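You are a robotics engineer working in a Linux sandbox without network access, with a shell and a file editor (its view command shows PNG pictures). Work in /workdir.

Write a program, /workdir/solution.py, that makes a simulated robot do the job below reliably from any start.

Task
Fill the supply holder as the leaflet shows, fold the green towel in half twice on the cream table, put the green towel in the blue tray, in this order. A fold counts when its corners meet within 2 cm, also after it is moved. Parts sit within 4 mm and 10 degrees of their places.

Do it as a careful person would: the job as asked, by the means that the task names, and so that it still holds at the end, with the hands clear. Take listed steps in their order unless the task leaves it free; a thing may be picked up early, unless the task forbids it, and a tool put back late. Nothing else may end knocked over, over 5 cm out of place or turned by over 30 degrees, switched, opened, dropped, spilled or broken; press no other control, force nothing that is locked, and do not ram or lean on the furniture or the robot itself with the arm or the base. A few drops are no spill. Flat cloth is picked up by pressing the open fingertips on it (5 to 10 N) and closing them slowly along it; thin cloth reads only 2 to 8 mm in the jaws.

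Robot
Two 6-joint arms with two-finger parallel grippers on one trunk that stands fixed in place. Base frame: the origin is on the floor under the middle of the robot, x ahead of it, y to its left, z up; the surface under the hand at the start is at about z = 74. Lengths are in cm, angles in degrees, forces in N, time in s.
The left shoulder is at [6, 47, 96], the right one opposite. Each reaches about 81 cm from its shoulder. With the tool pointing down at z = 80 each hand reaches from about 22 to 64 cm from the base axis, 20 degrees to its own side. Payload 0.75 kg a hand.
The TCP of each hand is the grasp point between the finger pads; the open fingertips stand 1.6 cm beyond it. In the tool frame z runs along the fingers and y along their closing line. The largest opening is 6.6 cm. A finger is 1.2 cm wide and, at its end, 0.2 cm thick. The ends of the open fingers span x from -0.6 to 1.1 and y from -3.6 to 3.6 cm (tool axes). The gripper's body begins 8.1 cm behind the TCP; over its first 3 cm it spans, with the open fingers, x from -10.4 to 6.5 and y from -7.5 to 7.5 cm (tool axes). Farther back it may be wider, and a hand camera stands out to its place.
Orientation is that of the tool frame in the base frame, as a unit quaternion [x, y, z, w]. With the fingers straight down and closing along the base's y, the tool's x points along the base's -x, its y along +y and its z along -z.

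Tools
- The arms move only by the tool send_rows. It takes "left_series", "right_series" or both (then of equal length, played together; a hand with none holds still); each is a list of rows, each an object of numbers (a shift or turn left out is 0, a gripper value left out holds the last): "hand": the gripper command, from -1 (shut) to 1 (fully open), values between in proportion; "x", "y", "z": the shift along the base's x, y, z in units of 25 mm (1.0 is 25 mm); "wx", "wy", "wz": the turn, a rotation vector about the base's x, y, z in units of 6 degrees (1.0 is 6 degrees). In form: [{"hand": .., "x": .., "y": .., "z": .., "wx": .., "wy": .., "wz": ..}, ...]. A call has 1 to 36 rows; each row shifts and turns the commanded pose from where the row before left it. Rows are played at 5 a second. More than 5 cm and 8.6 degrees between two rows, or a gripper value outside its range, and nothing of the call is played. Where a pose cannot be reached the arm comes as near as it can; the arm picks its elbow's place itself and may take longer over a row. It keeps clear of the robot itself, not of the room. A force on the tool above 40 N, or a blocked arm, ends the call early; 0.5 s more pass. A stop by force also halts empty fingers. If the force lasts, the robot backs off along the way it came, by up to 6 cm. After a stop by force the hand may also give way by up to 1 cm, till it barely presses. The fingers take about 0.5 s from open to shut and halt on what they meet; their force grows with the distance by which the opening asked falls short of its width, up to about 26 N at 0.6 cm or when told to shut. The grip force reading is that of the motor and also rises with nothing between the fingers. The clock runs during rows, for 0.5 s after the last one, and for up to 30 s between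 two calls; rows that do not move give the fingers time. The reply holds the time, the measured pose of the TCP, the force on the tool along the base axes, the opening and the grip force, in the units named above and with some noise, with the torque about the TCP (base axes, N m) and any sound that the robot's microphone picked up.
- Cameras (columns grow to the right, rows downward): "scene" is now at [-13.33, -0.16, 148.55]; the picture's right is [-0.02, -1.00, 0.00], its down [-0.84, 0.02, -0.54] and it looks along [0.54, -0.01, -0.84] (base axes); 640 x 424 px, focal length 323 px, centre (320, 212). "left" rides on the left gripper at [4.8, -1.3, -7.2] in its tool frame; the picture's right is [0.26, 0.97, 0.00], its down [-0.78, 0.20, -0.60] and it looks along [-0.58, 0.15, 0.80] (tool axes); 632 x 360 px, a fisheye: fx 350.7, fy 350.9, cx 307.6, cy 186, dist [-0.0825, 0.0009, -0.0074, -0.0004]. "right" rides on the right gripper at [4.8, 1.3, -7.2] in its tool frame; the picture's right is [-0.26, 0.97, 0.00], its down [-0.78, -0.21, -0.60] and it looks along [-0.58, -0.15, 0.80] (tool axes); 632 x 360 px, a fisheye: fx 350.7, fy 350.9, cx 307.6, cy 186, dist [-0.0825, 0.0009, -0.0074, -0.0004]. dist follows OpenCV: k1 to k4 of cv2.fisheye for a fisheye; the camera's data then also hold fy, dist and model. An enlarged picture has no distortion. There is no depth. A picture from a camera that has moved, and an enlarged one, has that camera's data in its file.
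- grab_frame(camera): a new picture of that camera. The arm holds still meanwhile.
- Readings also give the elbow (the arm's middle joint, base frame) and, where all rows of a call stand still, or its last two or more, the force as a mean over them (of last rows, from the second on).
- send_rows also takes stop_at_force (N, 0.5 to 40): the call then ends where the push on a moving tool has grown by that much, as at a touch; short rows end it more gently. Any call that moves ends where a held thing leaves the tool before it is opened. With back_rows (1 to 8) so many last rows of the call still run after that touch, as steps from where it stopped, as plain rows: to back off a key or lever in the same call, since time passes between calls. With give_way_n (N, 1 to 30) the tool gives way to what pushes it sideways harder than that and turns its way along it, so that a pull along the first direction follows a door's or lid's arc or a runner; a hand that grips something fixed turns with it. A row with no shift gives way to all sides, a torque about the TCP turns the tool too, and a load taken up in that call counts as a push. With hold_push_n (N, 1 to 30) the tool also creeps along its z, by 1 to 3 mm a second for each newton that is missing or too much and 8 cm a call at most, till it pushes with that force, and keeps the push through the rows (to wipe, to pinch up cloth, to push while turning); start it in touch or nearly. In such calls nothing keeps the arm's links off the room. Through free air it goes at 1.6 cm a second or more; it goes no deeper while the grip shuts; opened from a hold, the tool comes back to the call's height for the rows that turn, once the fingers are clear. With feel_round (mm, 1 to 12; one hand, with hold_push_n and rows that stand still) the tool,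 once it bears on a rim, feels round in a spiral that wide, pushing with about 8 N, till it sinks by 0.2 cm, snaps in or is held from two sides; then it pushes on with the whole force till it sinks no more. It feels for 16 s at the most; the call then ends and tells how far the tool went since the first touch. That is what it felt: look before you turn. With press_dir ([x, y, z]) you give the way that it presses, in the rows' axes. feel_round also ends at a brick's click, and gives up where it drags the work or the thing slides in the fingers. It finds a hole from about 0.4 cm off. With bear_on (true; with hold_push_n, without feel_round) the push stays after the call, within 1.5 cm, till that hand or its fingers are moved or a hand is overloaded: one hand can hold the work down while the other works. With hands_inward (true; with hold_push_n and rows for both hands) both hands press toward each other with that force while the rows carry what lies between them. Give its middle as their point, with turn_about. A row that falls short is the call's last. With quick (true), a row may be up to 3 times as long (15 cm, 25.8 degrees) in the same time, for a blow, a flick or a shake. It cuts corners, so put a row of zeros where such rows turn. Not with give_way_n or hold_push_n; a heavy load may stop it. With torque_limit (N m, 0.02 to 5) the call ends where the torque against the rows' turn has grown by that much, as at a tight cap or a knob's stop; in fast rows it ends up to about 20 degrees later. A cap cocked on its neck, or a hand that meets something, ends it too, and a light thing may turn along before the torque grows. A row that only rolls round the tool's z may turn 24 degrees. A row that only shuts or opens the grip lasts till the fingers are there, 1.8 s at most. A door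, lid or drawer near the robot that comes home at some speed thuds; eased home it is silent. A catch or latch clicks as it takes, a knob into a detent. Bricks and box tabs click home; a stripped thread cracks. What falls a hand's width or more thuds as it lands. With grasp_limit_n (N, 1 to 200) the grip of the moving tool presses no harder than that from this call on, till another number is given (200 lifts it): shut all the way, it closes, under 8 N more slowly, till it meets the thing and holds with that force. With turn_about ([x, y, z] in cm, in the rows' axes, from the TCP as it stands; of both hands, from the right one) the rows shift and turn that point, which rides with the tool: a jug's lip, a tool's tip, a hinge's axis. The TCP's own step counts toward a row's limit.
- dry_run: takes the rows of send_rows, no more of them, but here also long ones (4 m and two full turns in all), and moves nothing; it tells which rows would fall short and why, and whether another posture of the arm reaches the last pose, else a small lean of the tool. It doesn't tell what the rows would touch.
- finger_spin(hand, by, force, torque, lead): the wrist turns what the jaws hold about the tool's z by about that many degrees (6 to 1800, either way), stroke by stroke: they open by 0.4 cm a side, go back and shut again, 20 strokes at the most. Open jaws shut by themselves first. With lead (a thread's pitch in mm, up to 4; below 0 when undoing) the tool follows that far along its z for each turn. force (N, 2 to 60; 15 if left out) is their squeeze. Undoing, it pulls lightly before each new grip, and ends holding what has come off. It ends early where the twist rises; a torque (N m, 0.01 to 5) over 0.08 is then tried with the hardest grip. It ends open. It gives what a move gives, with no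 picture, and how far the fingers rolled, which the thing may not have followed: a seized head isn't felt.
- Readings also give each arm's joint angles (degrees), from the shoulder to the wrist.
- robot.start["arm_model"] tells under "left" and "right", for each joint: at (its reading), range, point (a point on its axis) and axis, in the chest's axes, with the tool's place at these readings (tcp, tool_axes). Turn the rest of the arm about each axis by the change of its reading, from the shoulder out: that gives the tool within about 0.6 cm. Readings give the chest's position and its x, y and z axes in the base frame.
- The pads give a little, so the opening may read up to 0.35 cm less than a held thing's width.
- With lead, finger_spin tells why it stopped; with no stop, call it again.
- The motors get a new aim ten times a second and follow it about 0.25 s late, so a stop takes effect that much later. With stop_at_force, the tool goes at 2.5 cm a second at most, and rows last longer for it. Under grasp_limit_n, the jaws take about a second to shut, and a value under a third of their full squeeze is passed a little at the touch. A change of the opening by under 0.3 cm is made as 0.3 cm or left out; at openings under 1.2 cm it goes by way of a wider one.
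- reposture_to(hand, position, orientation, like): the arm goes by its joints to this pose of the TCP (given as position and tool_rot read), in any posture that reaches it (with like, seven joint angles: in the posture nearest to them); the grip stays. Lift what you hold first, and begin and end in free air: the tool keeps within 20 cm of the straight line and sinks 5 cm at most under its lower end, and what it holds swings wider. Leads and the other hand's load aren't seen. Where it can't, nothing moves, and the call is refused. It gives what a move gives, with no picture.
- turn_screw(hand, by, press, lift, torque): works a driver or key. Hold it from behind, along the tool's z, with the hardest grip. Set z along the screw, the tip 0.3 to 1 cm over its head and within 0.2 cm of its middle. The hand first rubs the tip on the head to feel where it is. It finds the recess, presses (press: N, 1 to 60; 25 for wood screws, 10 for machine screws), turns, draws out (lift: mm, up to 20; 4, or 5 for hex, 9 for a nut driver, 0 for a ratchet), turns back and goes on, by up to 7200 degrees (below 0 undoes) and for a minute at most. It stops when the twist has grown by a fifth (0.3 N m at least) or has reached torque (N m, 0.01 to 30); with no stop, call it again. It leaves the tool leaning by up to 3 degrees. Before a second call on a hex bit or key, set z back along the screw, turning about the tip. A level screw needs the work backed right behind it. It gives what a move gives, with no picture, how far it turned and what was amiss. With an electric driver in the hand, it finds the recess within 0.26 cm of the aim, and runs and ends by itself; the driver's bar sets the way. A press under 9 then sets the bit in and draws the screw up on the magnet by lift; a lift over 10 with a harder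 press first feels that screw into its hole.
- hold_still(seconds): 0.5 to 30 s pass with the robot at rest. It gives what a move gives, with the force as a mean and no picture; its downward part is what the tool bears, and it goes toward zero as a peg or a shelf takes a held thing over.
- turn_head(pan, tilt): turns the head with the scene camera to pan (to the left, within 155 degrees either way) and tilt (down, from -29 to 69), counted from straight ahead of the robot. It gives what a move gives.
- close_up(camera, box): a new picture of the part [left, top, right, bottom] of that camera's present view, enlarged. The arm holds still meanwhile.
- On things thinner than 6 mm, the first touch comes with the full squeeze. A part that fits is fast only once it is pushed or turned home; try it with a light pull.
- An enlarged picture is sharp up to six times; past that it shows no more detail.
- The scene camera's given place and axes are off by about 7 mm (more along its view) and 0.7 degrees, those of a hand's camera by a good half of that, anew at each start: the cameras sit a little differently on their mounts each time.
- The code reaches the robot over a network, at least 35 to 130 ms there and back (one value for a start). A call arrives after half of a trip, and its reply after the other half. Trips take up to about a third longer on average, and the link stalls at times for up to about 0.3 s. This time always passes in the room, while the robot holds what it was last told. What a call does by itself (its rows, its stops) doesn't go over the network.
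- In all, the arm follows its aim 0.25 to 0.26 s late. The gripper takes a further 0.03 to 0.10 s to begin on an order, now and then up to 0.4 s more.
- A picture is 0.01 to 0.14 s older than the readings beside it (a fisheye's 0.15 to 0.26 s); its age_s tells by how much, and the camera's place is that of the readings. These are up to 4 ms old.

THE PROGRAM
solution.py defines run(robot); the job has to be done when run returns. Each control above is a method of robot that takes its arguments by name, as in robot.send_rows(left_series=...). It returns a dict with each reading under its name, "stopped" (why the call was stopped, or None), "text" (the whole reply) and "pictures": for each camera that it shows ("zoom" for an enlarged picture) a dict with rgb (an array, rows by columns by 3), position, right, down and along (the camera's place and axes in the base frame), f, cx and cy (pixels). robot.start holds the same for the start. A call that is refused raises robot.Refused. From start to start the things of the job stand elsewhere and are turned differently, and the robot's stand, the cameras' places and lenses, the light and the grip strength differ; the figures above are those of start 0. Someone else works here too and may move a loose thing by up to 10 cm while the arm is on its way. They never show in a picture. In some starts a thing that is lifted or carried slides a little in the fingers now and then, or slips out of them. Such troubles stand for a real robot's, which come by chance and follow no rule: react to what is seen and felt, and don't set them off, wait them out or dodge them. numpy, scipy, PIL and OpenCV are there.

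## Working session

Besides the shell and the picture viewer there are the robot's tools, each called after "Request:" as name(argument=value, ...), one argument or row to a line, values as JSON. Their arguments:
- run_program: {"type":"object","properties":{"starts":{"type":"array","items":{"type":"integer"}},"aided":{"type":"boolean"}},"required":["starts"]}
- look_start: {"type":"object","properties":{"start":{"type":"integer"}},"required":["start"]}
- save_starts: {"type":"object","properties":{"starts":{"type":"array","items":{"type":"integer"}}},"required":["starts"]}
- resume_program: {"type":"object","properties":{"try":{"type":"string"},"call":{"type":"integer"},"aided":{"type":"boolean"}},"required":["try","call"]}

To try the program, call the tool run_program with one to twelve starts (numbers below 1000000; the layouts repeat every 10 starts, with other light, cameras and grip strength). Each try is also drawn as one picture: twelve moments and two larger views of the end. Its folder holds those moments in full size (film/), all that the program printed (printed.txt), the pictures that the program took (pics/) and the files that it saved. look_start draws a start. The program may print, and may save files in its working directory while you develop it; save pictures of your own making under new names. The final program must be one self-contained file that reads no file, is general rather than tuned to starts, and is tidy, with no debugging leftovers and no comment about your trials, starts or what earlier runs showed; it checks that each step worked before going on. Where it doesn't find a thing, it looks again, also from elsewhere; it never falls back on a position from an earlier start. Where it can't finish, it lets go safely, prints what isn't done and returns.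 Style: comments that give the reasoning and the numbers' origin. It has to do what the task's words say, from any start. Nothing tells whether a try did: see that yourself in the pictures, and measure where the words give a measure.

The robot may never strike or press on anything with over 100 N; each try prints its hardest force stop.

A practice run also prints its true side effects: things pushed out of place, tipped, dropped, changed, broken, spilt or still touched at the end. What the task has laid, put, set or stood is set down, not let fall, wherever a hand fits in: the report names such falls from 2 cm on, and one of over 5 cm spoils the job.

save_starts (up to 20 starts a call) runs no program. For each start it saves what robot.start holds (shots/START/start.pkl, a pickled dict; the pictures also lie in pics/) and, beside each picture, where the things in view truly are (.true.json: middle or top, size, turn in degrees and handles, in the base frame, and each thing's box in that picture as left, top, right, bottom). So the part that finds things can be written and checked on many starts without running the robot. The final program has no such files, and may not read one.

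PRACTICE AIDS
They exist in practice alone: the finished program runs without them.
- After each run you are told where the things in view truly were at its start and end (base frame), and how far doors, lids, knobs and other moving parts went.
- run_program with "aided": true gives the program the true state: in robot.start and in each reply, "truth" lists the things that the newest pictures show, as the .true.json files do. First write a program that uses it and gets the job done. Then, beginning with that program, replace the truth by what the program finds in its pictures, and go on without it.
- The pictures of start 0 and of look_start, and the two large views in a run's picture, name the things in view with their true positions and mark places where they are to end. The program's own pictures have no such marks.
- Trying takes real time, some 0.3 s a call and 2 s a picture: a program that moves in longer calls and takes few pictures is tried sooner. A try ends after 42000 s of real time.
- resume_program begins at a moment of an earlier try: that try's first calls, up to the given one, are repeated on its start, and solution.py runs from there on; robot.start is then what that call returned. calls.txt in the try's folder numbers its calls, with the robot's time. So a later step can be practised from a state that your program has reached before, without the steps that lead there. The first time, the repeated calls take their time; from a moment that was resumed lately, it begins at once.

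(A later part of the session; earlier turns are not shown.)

View /tmp/m.png

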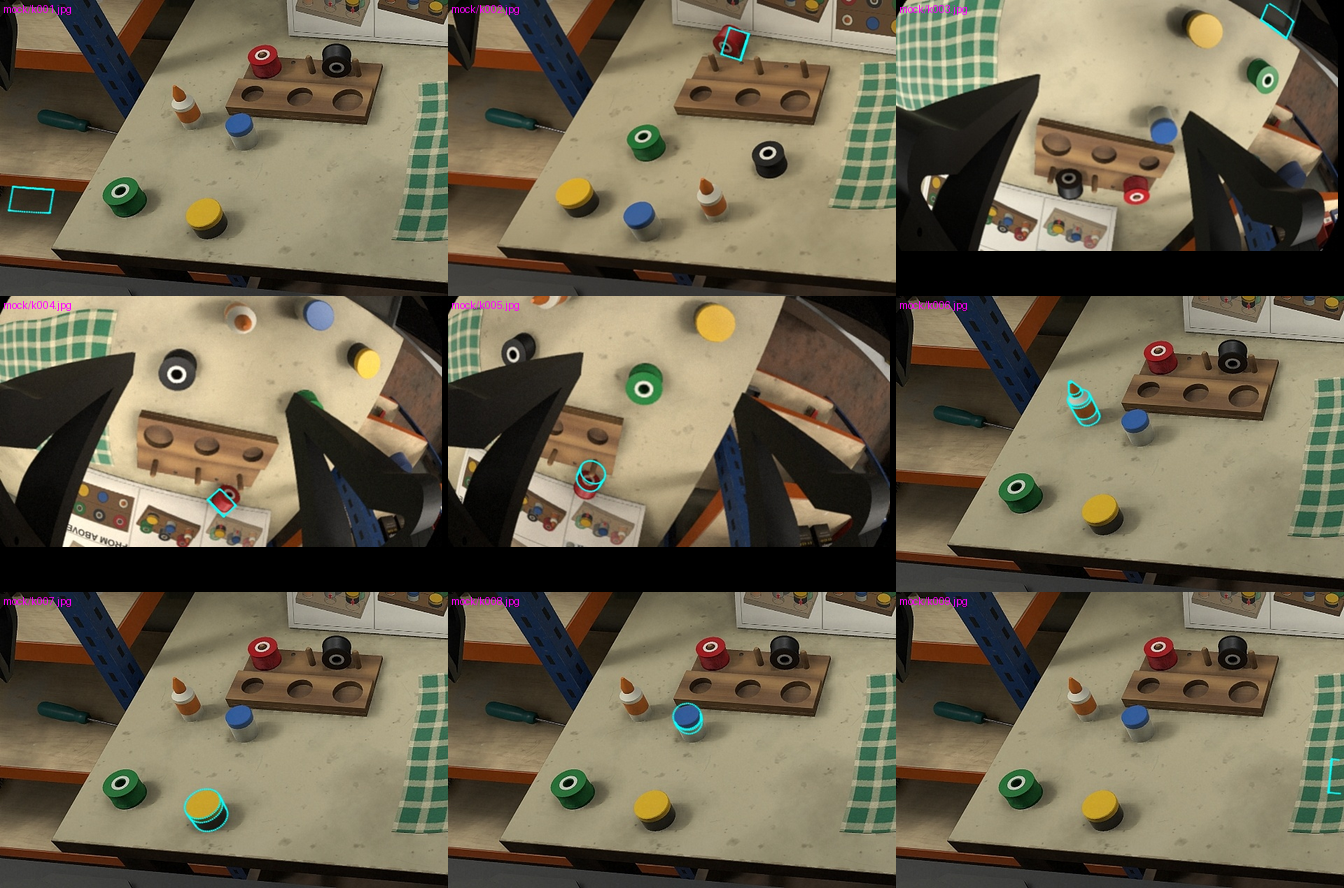

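```bash
cd /workdir && wc -l src/*.py && cat src/40_survey.py
```

```text
   136 src/10_geometry.py
   323 src/15_things.py
   295 src/20_robot.py
   131 src/30_calib.py
   237 src/40_survey.py
   376 src/50_fill.py
   384 src/60_cloth.py
    37 src/90_main.py
  1919 total

# ---------------------------------------------------------------- finding the things

WORK_AREA = ([15, -65], [100, 65])                # the table top as far as the arms reach, and some more
OVERVIEW = [[22, 56, TABLE], [22, -50, TABLE], [90, 60, TABLE + 14], [90, -50, TABLE]]
HEAD_VIEWS = [(5, 50), (20, 46), (-10, 54)]       # pan and tilt; the first shows all of WORK_AREA
TOWEL_SIZE = np.array([28.0, 40.0])               # flat, along x and y (measured in the scene camera's pictures)


class Leaflet(Solid):
    """The leaflet as an obstacle: a sheet of 43 by 29 cm that leans back by at least 15 degrees."""

    def __init__(self, left, right):
        """From the lower corners of its last drawing; its foot ends 1.7 cm before and beside the right one."""
        along = unit(left - right)
        back = np.cross(along, UP)
        super().__init__(at(right - 1.7 * (along + back), TABLE), np.column_stack([back, along, UP]) @ rot([0, 15, 0]))

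    def gap(self, points):
        return box_gap(points, [0, 0, -5], [20, 43, 29])


def block(low, high):
    """The eight corners of a box."""
    return np.array(list(itertools.product(*zip(low, high))), float)


def rectangles(view, colour, z, size):
    """Patches of a colour that might be a level rectangle of this size (long, short), the likeliest first:
    the middle of each, and axes with x along its long side."""
    plan, found = Plan(*WORK_AREA, 0.3, z), []
    for contour in blobs(plan.draw(view, colour_map(view, colour)) > 0.4, close=2, least=0.4 * np.prod(size) / 0.09):
        middle, sides, angle = cv2.minAreaRect(contour)
        misfit = norm(np.log(np.sort(sides)[::-1] * plan.cell / size)) + 1 - cv2.contourArea(contour) / np.prod(sides)
        yaw = angle + (90 if sides[1] > sides[0] else 0)
        found.append((misfit, at(plan.place(middle), TABLE), rot([0, 0, (yaw + 90) % 180 - 90])))
    return [f[1:] for f in sorted(found, key=lambda f: f[0]) if f[0] < 1.0]


def fit_in_scene(view, thing):
    """The thing moved to where a scene picture shows it, and the share of its edges found there.

    Its known size tells its distance, so its height over the table shows the camera's own error.
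    """
    start = rough_shift(view, thing, 1.6)
    change, share = align(view, thing, [0.5, 0.5, 6, 2, 2, 1.5], (12, 8, 6, 4, 3, 2), start=start)
    return thing.moved(change, thing.pos), share


def find_holder(rig, overview):
    size = [Holder.WIDTH, Holder.DEPTH]
    for middle, _ in rectangles(overview, "wood", TABLE + 1, size)[:3]:
        view = rig.zoom(middle + block([-11, -15, 0], [11, 15, 4]))
        for middle, axes in rectangles(view, "wood", TABLE + 1, size)[:1]:
            ways = [axes @ rot([0, 0, turn]) for turn in (90, -90)]
            holder, share = max((fit_in_scene(view, Holder(middle - way[:, 0] * size[1] / 2, way)) for way in ways),
                                key=lambda fit: fit[1])
            if share > 0.5:
                return holder
    return None


def find_tray(rig, overview):
    for middle, _ in rectangles(overview, "blue", TABLE + 2, 2 * Tray.HALF + 1)[:2]:
        view = rig.zoom(middle + block([-19, -16, 0], [19, 16, 4]))
        for middle, axes in rectangles(view, "blue", TABLE + 2, 2 * Tray.HALF + 1)[:1]:
            tray, share = fit_in_scene(view, Tray(middle, axes))
            if share > 0.4:
                return tray
    return None


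def find_table_edge(rig, overview):
    """x of the table's near edge in front of the robot, or of as much of it as the robot's stand lets be seen."""
    plan = Plan([15, -22], [60, 22], 0.25, TABLE)
    top = cv2.morphologyEx((plan.draw(overview, colour_map(overview, "cream")) > 0.5).astype(np.uint8), cv2.MORPH_OPEN, disc(1))
    return plan.low[0] + plan.cell * np.percentile(top.argmax(1)[top.any(1)], 30) if top.any() else None


def read_panel(view, contour):
    """If the patch is the leaflet's drawing of the filled holder from above: which part is at which seat,
    and the leaflet."""
    hull = cv2.convexHull(contour)
    corners = cv2.approxPolyDP(hull, 0.04 * cv2.arcLength(hull, True), True)[:, 0].astype(np.float32)
    if len(corners) != 4 or cv2.contourArea(corners) < 0.85 * cv2.contourArea(hull):
        return None
    corners = corners[[np.argmax(corners @ way) for way in ([-1, 1], [1, 1], [1, -1], [-1, -1])]]
    half, depth = Holder.WIDTH / 2, Holder.DEPTH   # the drawing has the pockets at the bottom, the pegs at the top
    to_picture = cv2.getPerspectiveTransform(np.float32([[0, half], [0, -half], [depth, -half], [depth, half]]), corners)
    seats = Holder.PEGS + Holder.POCKETS
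    match = np.zeros((len(PARTS), len(seats)))
    for (i, part), (j, seat) in itertools.product(enumerate(PARTS), enumerate(seats)):
        on_peg = j < len(Holder.PEGS)
        if on_peg == part.is_spool and (on_peg or part.radius < seat[2]):
            circle = ring([*seat[:2], 0], 0.3 if part.top_radius < 1 else 0.72 * part.radius)[:, :2]
            uv = cv2.perspectiveTransform(circle[None].astype(np.float32), to_picture)[0]
            shade = sample(colour_map(view, part.colour), uv)
            if part.colour == "orange":   # the bottle's white shoulder is larger than its cap, and not like wood
                uv = cv2.perspectiveTransform(ring([*seat[:2], 0], 1.15)[None, :, :2].astype(np.float32), to_picture)[0]
                shade = np.minimum(sample(colour_map(view, "white") + colour_map(view, "cream"), uv), 1)
            match[i, j] = shade.mean()
    chosen = linear_sum_assignment(-match)
    if np.sort(match[chosen])[1] < 0.4 or match[chosen].min() == 0:   # five clear ones also settle the sixth
        return None
    return {PARTS[i].name: seats[j] for i, j in zip(*chosen)}, Leaflet(*view.on_plane(corners[:2], TABLE + 2.3))


def find_leaflet(rig, overview):
    """The seat of each part as the leaflet shows it, and the leaflet itself; None if it cannot be read."""
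    def drawings(view, least):
        for contour in blobs(colour_map(view, "wood") > 0.3, close=1, least=least):
            shape = filled(cv2.convexHull(contour), view.rgb.shape)
            size = np.sqrt(shape.sum())
            around = cv2.dilate(shape, disc(0.15 * size + 1)) > cv2.dilate(shape, disc(0.05 * size))
            if colour_map(view, "white")[around].mean() > 0.4:
                yield contour

    found = list(drawings(overview, 60))
    if not found:
        return None
    view = rig.zoom(overview.on_plane(np.vstack(found), TABLE), margin=18)
    pixels = view.rgb.reshape(-1, 3)
    view.maps["table"] = np.median(pixels[pixels.min(1) > np.median(pixels.min(1))], axis=0) * CREAM / PAPER
    return next(filter(None, (read_panel(view, contour) for contour in drawings(view, 1000))), None)


class Towel:
    """The towel as a scene picture shows it from above: its green pattern, its outline, and the outline's
    corners (near left, near right, far right, far left)."""

    def __init__(self, view, rough):
        self.view, self.plan = view, Plan(rough.min(0) - 12, rough.max(0) + 12, 0.1, TABLE + 0.1)
        self.pattern = self.plan.draw(view, greenness(view.rgb))
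        patches = blobs(self.pattern > 0.05, close=10, least=10 / self.plan.cell ** 2)
        if not patches:
            raise Setback("the towel is not where it should be")
        checks = filled(patches[0], self.plan.shape)
        # Its pale stripes reach up to 0.7 cm beyond the green checks, and are a tenth greener than the table.
        top = blur(self.plan.draw(view, view.rgb), 0.8) + 2
        tint = np.log(top[..., 1] / top[..., 0])
        bare = self.plan.draw(view, colour_map(view, "cream")) * (1 - cv2.dilate(checks, disc(9)))
        tint -= blur(tint * bare, 20) / (blur(bare, 20) + 1e-6)
        cloth = checks | (tint > 0.06) & (top.min(2) > 30) & cv2.dilate(checks, disc(7))
        self.outline = self.plan.place(blobs(cv2.morphologyEx(cloth, cv2.MORPH_OPEN, disc(1)), close=10)[0])
        self.middle = (self.outline.min(0) + self.outline.max(0)) / 2
        angle = cv2.minAreaRect(self.outline[:, :2].astype(np.float32))[2]
        self.axes = rot([0, 0, (angle + 45) % 90 - 45])
        ways = np.array([[-1, 1, 0], [-1, -1, 0], [1, -1, 0], [1, 1, 0]]) @ self.axes.T
        self.corners = self.outline[np.argmax(self.outline @ ways.T, axis=0)]
        self.size = np.ptp(np.percentile(self.outline @ self.axes, [8, 92], axis=0), axis=0)[:2]

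    def edge(self, point, way, half=1.2):
        """Where a path 2 * half wide through point, going that way, leaves the towel."""
        offsets = self.outline - at(point, self.plan.z)
        along = offsets[np.abs(offsets @ np.cross(UP, way)) < half] @ way
        if not len(along):
            raise Setback("the towel lies out of shape")
        return at(point, TABLE) + way * along.max()


def find_towel(rig, overview):
    plan = Plan(*WORK_AREA, 0.3, TABLE)
    for contour in blobs(plan.draw(overview, colour_map(overview, "green")) > 0.4, close=4, least=60 / 0.09)[:1]:
        rough = plan.place(contour)
        return Towel(rig.zoom(block(rough.min(0) - [3, 3, 0], rough.max(0) + [3, 3, 2])), rough)
    return None


def look_for(rig, finder, what, overview=None):
    """Run a finder on a picture of the table; failing that, clear the view and try with the head turned."""
    found = finder(rig, overview or rig.zoom(OVERVIEW))
    for head in HEAD_VIEWS if found is None else ():
        rig.park()
        rig.aim_head(*head)
        found = finder(rig, rig.zoom(OVERVIEW))
        if found is not None:
            if head != HEAD_VIEWS[0]:
                rig.aim_head(*HEAD_VIEWS[0])
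            break
    if found is None:
        raise Trouble(f"cannot find {what}")
    return found


def level_scene(rig, holder, tray, eye):
    """Correct the scene camera, along its view and about the forward axis, so that both things stand on the table."""
    places = np.array([holder.world([Holder.DEPTH / 2, 0, 0]), tray.pos])
    along = unit(SCENE_PIVOT - eye)
    slopes = np.c_[np.radians(places[:, 1] - SCENE_PIVOT[1]), [along[2]] * 2]
    roll, shift = np.linalg.solve(slopes.T @ slopes + np.diag([0.1, 0.02]), slopes.T @ (TABLE - places[:, 2]))
    rig.scene_error = np.r_[roll, 0, 0, shift * along]
    return [thing.moved(rig.scene_error, SCENE_PIVOT).levelled() for thing in (holder, tray)]


def locate(view, part, feet, others=(), mask=None, lift=0.0):
    """The part standing at the best of these places, or None. lift is how far its height may be off."""
    part = part.posed(part.pos, np.eye(3))
    foot, score = best_foot(view, part, feet, mask)
    if score < 0.55:
        return None
    part = part.posed(foot, np.eye(3))
    pixels = view.focal[0] / norm(foot - view.pos)   # per cm
    reaches = [max(k * pixels, 2) for k in (0.4, 0.25, 0.15, 0.08, 0.05)]
    change, share = align(view, part, [0, 0, 0, 0.5, 0.5, lift], reaches, others=others, mask=mask)
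    return part.moved(change, foot) if share > 0.35 else None


# How a fallen part may come to rest: on either end, on its side, or leaning on something.
ATTITUDES = [np.eye(3), rot([180, 0, 0])] + [rot([0, 0, yaw]) @ rot([0, tilt, 0]) for tilt, step in
                                             ((30, 45), (60, 30), (90, 20), (120, 30)) for yaw in range(0, 360, step)]


def locate_fallen(view, part, middles, others=(), mask=None, depth=0.6):
    """The part in any attitude, with its middle at the best of these places, or None. depth is how far
    its height may be off."""
    pixels = view.focal[0] / norm(middles.mean(0) - view.pos)   # per cm
    middles = middles[sample(blur(colour_map(view, part.colour), pixels), view.project(middles)) > 0.05]
    guesses, fits = [], []
    for axes in ATTITUDES:
        turned = part.posed(-part.waist * axes[:, 2], axes)
        feet = turned.pos + middles[middles[:, 2] + turned.rims()[:, 2].min() > TABLE - 0.8]
        if len(feet):
            scores = part_scores(view, turned, feet, mask)
            guesses.append((scores.max(), part.posed(feet[scores.argmax()], axes)))
    for _, guess in sorted(guesses, key=lambda guess: -guess[0])[:12]:
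        change, share = align(view, guess, [12, 12, 12, 0.6, 0.6, depth], [max(k * pixels, 2) for k in (0.6, 0.4, 0.25, 0.15, 0.1, 0.05)],
                              guess.middle, others=others, mask=mask)
        fit = guess.moved(change, guess.middle)
        fits.append((share * part_scores(view, fit, fit.pos[None], mask)[0], fit))
    merit, fit = max(fits, key=lambda fit: fit[0], default=(0, None))
    log('  fallen',len(middles),[round(g,2) for g in sorted(g[0] for g in guesses)[::-1][:3]],[round(f,2) for f in sorted(f[0] for f in fits)[::-1][:3]],fit and (fit.middle,fit.axes[:,2])) #DEV
    return fit if merit > 0.2 else None


def area(middle, half, z, cell=0.5):
    """A list of places on a level grid round middle."""
    return Plan(middle[:2] - half, middle[:2] + half + cell, cell, z).points.reshape(-1, 3)
```

```bash
cd /workdir && cat src/50_fill.py
```

```text
# ---------------------------------------------------------------- filling the holder

PAD = np.array([0.12, 0.0, 0.7])   # the middle of the finger pads, tool axes
SLACK = 1.6                        # how much wider than a fallen part the fingers open
GRIP = 20                          # N: holds the parts against the push into their seats and spares the bottle
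TOP = TableTop(TABLE * UP)
LEANS = np.arange(-35, 51, 5)      # of a hand just over the table: beyond these, its cameras would touch it


class Filler:
    """Puts the parts into the holder with the left hand."""

    def __init__(self, rig, holder, leaflet, seats):
        self.rig, self.arm, self.holder, self.leaflet, self.seats = rig, rig.left, holder, leaflet, seats
        self.parts = {}   # by name, where last seen or left standing
        self.refuted = []   # places at which the hand's camera did not find a part standing
        self.spots = []   # places known to be on the table

    def seat(self, part):
        """Where the part's foot belongs."""
        return self.holder.world([*self.seats[part.name][:2], Holder.FLOOR])

    @staticmethod
    def rim(part):
        """How high over the seat the part's foot meets its peg or its pocket's rim."""
        return (Holder.PEG_TOP if part.is_spool else Holder.RAIL_TOP) - Holder.FLOOR

    def is_home(self, part):
        return part.name in self.parts and norm(self.parts[part.name].pos - self.seat(part)) < 0.1

    def others(self, part):
        return [p for name, p in self.parts.items() if name != part.name]

    def wide_view(self):
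        return self.rig.zoom(self.holder.pos + block([-26, -16, 0], [16, 24, 6]))

    def survey(self):
        """See which parts stand on the table and which in their seats, with the hands parked."""
        wide, close = self.wide_view(), self.rig.zoom(self.holder.world(block([-2, -12, 0], [14, 12, 8])))
        feet = area(self.holder.pos, 28, TABLE)
        feet = feet[wide.inside(wide.project(feet)) & (self.holder.distance(feet) > 1)]
        for part in PARTS:
            seat, was_home = self.seat(part), self.is_home(part)
            self.parts.pop(part.name, None)
            found = None if was_home else locate(wide, part, feet)
            log(part.name,found and found.pos) #DEV
            if found and all(norm(found.pos - place) > 1 for place in self.refuted):
                self.parts[part.name] = found
                continue
            # On its seat's rim, a part seems to stand a centimetre or more off. One that was felt to go home
            # and does not show at all is hidden behind its neighbours.
            found = locate(close, part, area(seat, 3.5, seat[2]), self.others(part) + [self.holder])
            log('CHECK',part.name,found and found.pos-seat,tfoot(self.rig,part)) #DEV
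            if norm(found.pos - seat) < 0.6 if found else was_home:
                self.parts[part.name] = part.posed(seat, np.eye(3))

    def calibrate(self):
        """Learn the left arm's error: roughly from the towel's checks, then from the holder itself."""
        self.survey()
        self.spots = [(a.pos + b.pos) / 2 for a, b in itertools.combinations_with_replacement(self.parts.values(), 2)]
        first_sighting(self.arm, look_for(self.rig, find_towel, "the towel"))
        self.arm.go((self.holder.world([0, 0, 12]), tool(0, 10)))
        if not sight_thing(self.arm, self.arm.look(), self.holder, 1.4, list(self.parts.values())):
            raise Setback("the left hand's camera does not recognise the holder")

    @staticmethod
    def grip_height(part):
        """Of the pads over the part's foot: the fingertips have to stay above the rail when it is in a pocket."""
        return 1.9 if part.is_spool else 2.7

    @staticmethod
    def span(held):
        """How wide a part is between the fingers: across its body, or from end to end."""
        return 2 * held.radius if abs(held.axes[1, 2]) < 0.7 else held.height

    @staticmethod
    def opening(part):
        return min(2 * part.radius + 2.0, 6.5)

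    def grasp_pose(self, part, foot, axes):
        return foot + UP * self.grip_height(part) - axes @ PAD, axes

    @staticmethod
    def clearance(pose, points, obstacles):
        return min(thing.distance(pose[0] + points @ pose[1].T).min() for thing in obstacles)

    def plan(self, part):
        """The tool axes for picking the part up and for setting it down that leave the hand most room.

        Both have the same lean, so that the part stays upright; a lean also gives reach.
        """
        obstacles, found = self.others(part) + [self.holder, self.leaflet], []
        front = heading(self.holder.axes[:, 0])
        for lean in (10, 15, 20, 25, 0):
            choices = []
            for foot, opening, yaws in ((part.pos, self.opening(part), range(-100, 101, 10)),
                                        (self.seat(part), 2 * part.radius + 0.9, range(-40, 41, 10))):
                poses = {yaw: self.grasp_pose(part, foot, tool(front + yaw, lean)) for yaw in yaws}
                choices.append([(min(self.clearance(pose, hand_points(opening), obstacles), 1.0) - 0.004 * abs(yaw), pose[1])
                                for yaw, pose in poses.items() if self.arm.reaches(pose[0] + UP * 5, pose[1])])
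            found += [(min(a, b) + 0.3 * (a + b) - 0.01 * abs(lean - 10), pick, place)
                      for (a, pick), (b, place) in itertools.product(*choices)]
        if not found:
            raise Trouble(f"the {part.name} is out of reach")
        return max(found, key=lambda plan: plan[0])[1:]

    def travel(self, pos, axes, held=None, opening=None, avoid=()):
        """Up, across and down, no higher than is needed to clear the things on the way by 1.5 cm."""
        now, now_axes = self.arm.pose()
        points, obstacles = hand_points(opening or self.arm.width), [*self.parts.values(), *avoid]
        if held:
            points = np.vstack([points, held.rims(), held.pos])
            obstacles = self.others(held)
        turn, shares = rotvec(axes @ now_axes.T), np.linspace(0, 1, int(norm(pos - now)) + 4)
        way = np.vstack([at(now + t * (pos - now), 0) + points @ (rot(t * turn) @ now_axes).T for t in shares])
        height = min(now[2], pos[2])
        while min(thing.distance(way + UP * height).min() for thing in obstacles + [self.holder, TOP]) < 1.5:
            height += 0.5
        stopped = self.arm.go((at(now, max(height, now[2])), now_axes), (at(pos, max(height, pos[2])), axes), (pos, axes),
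                              speed=17, opening=opening)
        log(' travel',round(height-TABLE,1),self.arm.pose()[0]-pos,stopped) #DEV
        self.check_grip(held)
        if norm(self.arm.pose()[0] - pos) > 2:   # the high corner of the way was just out of reach
            self.arm.go((pos, axes), speed=10)

    def check_grip(self, held):
        if held and abs(self.arm.width - self.span(held)) > 0.8:
            raise Setback(f"the {held.name} is not in the fingers")

    def sight_held(self, view, held):
        """The held part in tool axes, from a hand picture. If it doesn't fit where it was, it may have slid
        down in the fingers or swung about them."""
        part = held.posed(view.tcp + view.tool @ held.pos, view.tool @ held.axes)
        mask, pivot, fits = finger_mask(self.arm, view, 5), view.tcp + view.tool @ PAD, []
        for swing, sunk in itertools.product((0, -12, 12), (0, 0.6, 1.2)):
            guess = part.moved(np.r_[swing * view.tool[:, 1], -sunk * UP], pivot)
            change, share = align(view, guess, [3, 3, 0, 0.3, 0.3, 0.3], (20, 14, 9, 6, 4, 3, 2), pivot,
                                  others=[self.holder], mask=mask)
            log(' held',swing,sunk,change,round(share,2)) #DEV
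            fits.append((share - 0.1 * bool(fits), guess.moved(change, pivot)))
            if share > 0.55:
                break
        return max(fits, key=lambda fit: fit[0])[1].in_hand(view.tcp, view.tool)

    def in_room(self, held):
        tcp, axes = self.arm.pose()
        return held.posed(tcp + axes @ held.pos, axes @ held.axes)

    def hover(self, part):
        """Get the open hand over the part, following it if it has been moved. Returns it as seen from there
        and the tool axes for picking it up and for setting it down."""
        for _ in range(3):
            pick, place = self.plan(part)
            above = at(self.grasp_pose(part, part.pos, pick)[0], TABLE + part.height + 3.5)
            self.travel(above, pick, opening=self.opening(part))
            view = self.arm.look()
            mask = finger_mask(self.arm, view)
            seen = locate(view, part, area(part.pos, 11, TABLE), self.others(part) + [self.holder], mask, lift=0.4)
            log(' seen',seen and seen.pos-part.pos) #DEV
            keep(view,[seen or part],[],mask) #DEV
            if seen is None:
                self.refuted.append(part.pos)
                break
            if norm(seen.pos - part.pos) < 1.5:
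                return seen, pick, place
            part = self.parts[part.name] = seen.levelled()
        raise Setback(f"the {part.name} is no longer where it was")

    def pick(self, part):
        """Grip the part; returns it in tool axes, and the tool axes for setting it down."""
        arm = self.arm
        seen, pick, place = self.hover(part)
        pos, _ = self.grasp_pose(part, seen.pos, pick)
        arm.go((at(pos, arm.pose()[0][2] - 1), pick), (pos + UP, pick), speed=10)
        arm.go((pos, pick), speed=5)
        miss = pos - arm.pose()[0]
        log(' at',miss) #DEV
        if norm(miss[:2]) > 0.2:
            arm.nudge(PAD, miss)
        tcp, axes = arm.pose()
        arm.grip(0, rows=5, grasp_limit_n=GRIP)
        log(' grip',arm.width,arm.pose()[0]-pos) #DEV
        held = seen.posed(axes.T @ (seen.pos - tcp) * [1, 0, 1], axes.T)
        self.check_grip(held)
        return held, place

    def sight(self, held):
        """Learn from one hand picture how the part sits in the fingers and where the hand is over the holder."""
        view = self.arm.look()
        held = self.sight_held(view, held)
        sight_thing(self.arm, view, self.holder, 0.6, self.others(held) + [self.in_room(held)])
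        log(' foot',self.in_room(held).pos-self.seat(held),'true',tfoot(self.rig,held)) #DEV
        return held

    def lower(self, held):
        """Steer the part down into its seat in small steps, till it bears on something.

        The seats leave 0.17 cm of room a side. The arm is soft, so the push is gentle as long as the command
        is no more than 0.6 cm ahead of the part; on the rim, it then drops in as soon as it is steered right.
        """
        seat, rim, ahead, stalls = self.seat(held), self.rim(held), 0.0, 0
        for _ in range(22):
            miss = self.in_room(held).pos - seat
            over, off = miss[2] - rim, norm(miss[:2])
            if over > 0.7:
                down = over - 0.4
            elif over > -0.3:
                down = 0.3 if off < 0.12 + 0.3 * max(over, 0) or over < 0.1 else 0.0
            else:
                down = np.clip(miss[2] + 0.2, 0.3, 0.6)
            down = min(down, max(0.6 - ahead, 0) if over < 0.15 else 9)
            stalls += ahead > 0.45
            log('   step',miss,round(down,2),round(ahead,2),self.arm.reading('force')) #DEV
            if miss[2] < 0.1 or stalls > (0 if miss[2] < 0.4 else 4):
                return
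            self.arm.nudge(held.pos, -miss * (0.8 if off > 0.06 else 0), down)
            self.check_grip(held)
            sunk = miss[2] - (self.in_room(held).pos - seat)[2]
            ahead = max(ahead + down - sunk, 0) if over - sunk < 0.15 else 0.0

    def insert(self, held, axes):
        """Carry the part to its seat and lower it in. Returns it as it then sits in the fingers, and whether it is home."""
        arm, seat, rim = self.arm, self.seat(held), self.rim(held)
        self.travel(seat + UP * (rim + 1.7) - axes @ held.pos, axes, held)
        held = self.sight(held)
        for _ in range(5):
            part = self.in_room(held)
            # Too far off, tilted by over 4 degrees, or stuck: lift it clear and set it upright over the seat.
            if norm((part.pos - seat)[:2]) > 0.8 or part.axes[2, 2] < 0.997 or part.pos[2] < seat[2] + rim + 0.3:
                tcp, now = arm.pose()
                axes = rot(np.degrees(np.cross(part.axes[:, 2], UP))) @ now
                pos = seat + UP * (rim + 1.0) - axes @ held.pos
                arm.go((at(tcp, pos[2] + 0.8), now), (pos + 0.8 * UP, axes), (pos, axes), speed=6)
                held = self.sight(held)
            self.lower(held)
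            held = self.sight(held)
            if self.in_room(held).pos[2] < seat[2] + 0.4:
                return held, True
            log(' RETRY') #DEV
        return held, False

    def release(self, held):
        self.arm.grip(2 * held.radius + 0.9)
        tcp, axes = self.arm.pose()
        self.arm.go((tcp + UP * (held.height - self.grip_height(held) + 2.5), axes), speed=10)

    def spot_fallen(self, part):
        """Roughly where a part is that stands neither on the table nor in its seat. If the scene camera
        misses it, the hand's camera looks from above."""
        places = area(self.holder.pos, 28, TABLE + 2.3, 1.0)
        places = places[np.min([thing.distance(places) for thing in self.others(part) + [self.leaflet]], axis=0) > 1]
        found = locate_fallen(self.wide_view(), part, places, depth=0.2)
        for offset in ([-12, -4, 0], [-12, 10, 0], [-22, 4, 0]):
            if not found:
                self.arm.go(self.arm.reachable(self.holder.pos + offset, 20, DOWN), speed=17, opening=FULL)
                view = self.arm.look()
                found = locate_fallen(view, part, places, mask=finger_mask(self.arm, view), depth=0.3)
        if not found:
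            raise Setback(f"cannot find the {part.name}")
        return found

    @staticmethod
    def righting(held):
        """The lean of the hand that brings a held part nearest to upright, and how many degrees are then left."""
        ups = np.array([(tool(0, lean) @ held.axes)[2, 2] for lean in LEANS]).clip(-1, 1)
        left = np.degrees(np.arccos(np.abs(ups) if held.is_spool else ups))   # a spool's ends are alike
        best = np.argmin(left + 0.2 * np.abs(LEANS))
        return LEANS[best], left[best]

    def first_reachable(self, choices, part):
        """The best of these (merit, pose) that the arm gets to from above, its wrist staying over the table."""
        limit = self.arm.shoulder[1] + 11
        poses = [pose for _, pose in sorted(choices, key=lambda choice: -choice[0])
                 if (pose[0] - Arm.WRIST * pose[1][:, 2])[1] < limit]
        likely = (pose for pose in poses if self.arm.reaches(*pose) and self.arm.reaches(pose[0] + 5 * UP, pose[1]))
        for pos, axes in itertools.islice(likely, 15):
            if self.arm.can_go((pos + 5 * UP, axes), (pos, axes)):
                return pos, axes
        raise Setback(f"the {part.name} is out of reach")

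    def grasp_fallen(self, part):
        """A pose for gripping a part in any attitude: with room for the hand, and so that a turn of the wrist
        can right it. If only its ends can be gripped, it is laid on a free spot and righted from there."""
        up, now, choices = part.axes[:, 2], self.arm.pose()[1], []
        obstacles = self.others(part) + [self.holder, self.leaflet, TOP]
        for yaw, lean, back in itertools.product(range(-120, 121, 10), range(-40, 51, 10), (0, 15, 30)):
            axes = rot([0, -back, 0]) @ tool(yaw, lean)
            along = axes[:, 1] @ up
            if not 0.1 < abs(along) < 0.99:
                closing = up * np.sign(along) if abs(along) > 0.5 else unit(axes[:, 1] - along * up)
                axes = rot(np.degrees(np.cross(axes[:, 1], closing))) @ axes
                pos = part.middle - axes @ PAD
                held = part.in_hand(pos, axes)
                if self.span(held) + SLACK < FULL:
                    points = hand_points(self.span(held) + SLACK)
                    room = self.clearance((pos, axes), np.vstack([points, points - 3 * UP]), obstacles)
                    merit = 2 * min(room, 0.5) - self.righting(held)[1] / 50 + axes[2, 2] * -0.5 - norm(rotvec(axes @ now.T)) / 400
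                    choices.append((merit, (pos, axes)))
        return self.first_reachable(choices, part)

    def free_spot(self, held):
        """The pose for setting a held part on the table, as nearly upright as may be and with room round it."""
        lean, now, choices = self.righting(held)[0], self.arm.pose()[1], []
        obstacles, points = self.others(held) + [self.holder, self.leaflet], hand_points(self.span(held) + SLACK)
        for spot, yaw in itertools.product(self.spots, range(-120, 121, 20)):
            axes = tool(yaw, lean)
            pos = at(spot - axes @ held.middle, TABLE - (held.rims() @ axes[2]).min())
            room = min(self.clearance((pos, axes), points, obstacles), self.clearance((pos, axes), held.rims(), obstacles) - 1.5)
            cramped = max(30 - norm(pos - Arm.WRIST * axes[:, 2] - self.arm.shoulder), 0)
            choices.append((min(room, 1.5) - norm(rotvec(axes @ now.T)) / 300 - cramped / 10, (pos, axes)))
        return self.first_reachable(choices, held)

    def stand_up(self, part):
        """Take up a fallen part and set it on a free spot. Short of upright by 25 degrees, it still tips onto its foot."""
        arm, part = self.arm, self.spot_fallen(part)
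        for reach in (2.1, 1.4):
            pos, axes = self.grasp_fallen(part)
            self.travel(pos - 6 * axes[:, 2], axes, opening=FULL, avoid=[part])
            view = arm.look()
            near = part.middle + list(itertools.product(np.arange(-reach, reach + 0.1, 0.7), repeat=3))
            seen = locate_fallen(view, part, near, self.others(part) + [self.holder], finger_mask(arm, view))
            log('  true',tpose(self.rig,part),'tool',rotvec(axes@DOWN.T)); keep(view,[seen or part],[],finger_mask(arm,view)) #DEV
            if not seen:
                raise Setback(f"the hand's camera does not recognise the {part.name}")
            part = seen
        pos, axes = self.grasp_fallen(part)
        held = part.in_hand(pos, axes)
        arm.go((pos - 6 * axes[:, 2], axes), (pos - 3.5 * axes[:, 2], axes), speed=8, opening=self.span(held) + SLACK)
        for back in (1.2, 0):
            arm.go((pos - back * axes[:, 2], axes), speed=4)
        held = part.in_hand(*arm.pose())
        held.pos = held.pos - held.middle * LEFT   # the closing jaws centre it
        arm.grip(0, rows=5, grasp_limit_n=GRIP)
        log('  regrip',arm.width,self.span(held),arm.pose()[0]-pos,'tool',rotvec(axes@DOWN.T),self.righting(held)) #DEV
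        self.check_grip(held)
        pos, axes = self.free_spot(held)
        self.travel(pos + 2 * UP, axes, held)
        arm.go((pos + 0.8 * UP, axes), speed=5)
        arm.send([{}] * 5, hold_push_n=3, press_dir=[0, 0, -1], bear_on=True)
        log('  stood',arm.pose()[0]-pos,pos,rotvec(axes@DOWN.T)); keep(arm.look(),[self.in_room(held)]); log('  true',tpose(self.rig,part)) #DEV
        arm.grip(self.span(held) + SLACK)
        tcp, axes = arm.pose()
        arm.go((tcp - 6 * axes[:, 2] + UP, axes), speed=8)

    def fetch(self, part):
        """Bring a part into its seat; if it won't go in, put it back for a fresh grip."""
        if self.is_home(part):
            return
        if part.name not in self.parts:
            self.stand_up(part)
            self.rig.withdraw()
            self.survey()
        if part.name not in self.parts:
            raise Setback(f"the {part.name} does not stand upright")
        held, place = self.pick(self.parts[part.name])
        tcp, axes = self.arm.pose()
        held, home = self.insert(held, place)
        if not home:
            self.travel(tcp + 0.3 * UP, axes, held)
            self.release(held)
            raise Setback(f"the {part.name} does not go into its seat")
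        self.release(held)
        self.parts[part.name] = part.posed(self.seat(part), np.eye(3))

    def fill(self):
        """Seat the parts in the leaflet's order, till the scene camera shows them all in their places."""
        for _ in range(3):
            for part in PARTS:
                log('==',part.name) #DEV
                persist(self.rig, self.fetch, part, tries=6, regroup=self.survey)
            self.rig.withdraw()
            self.survey()
            if all(self.is_home(part) for part in PARTS):
                return
        raise Trouble("not all parts stay in their seats")
```

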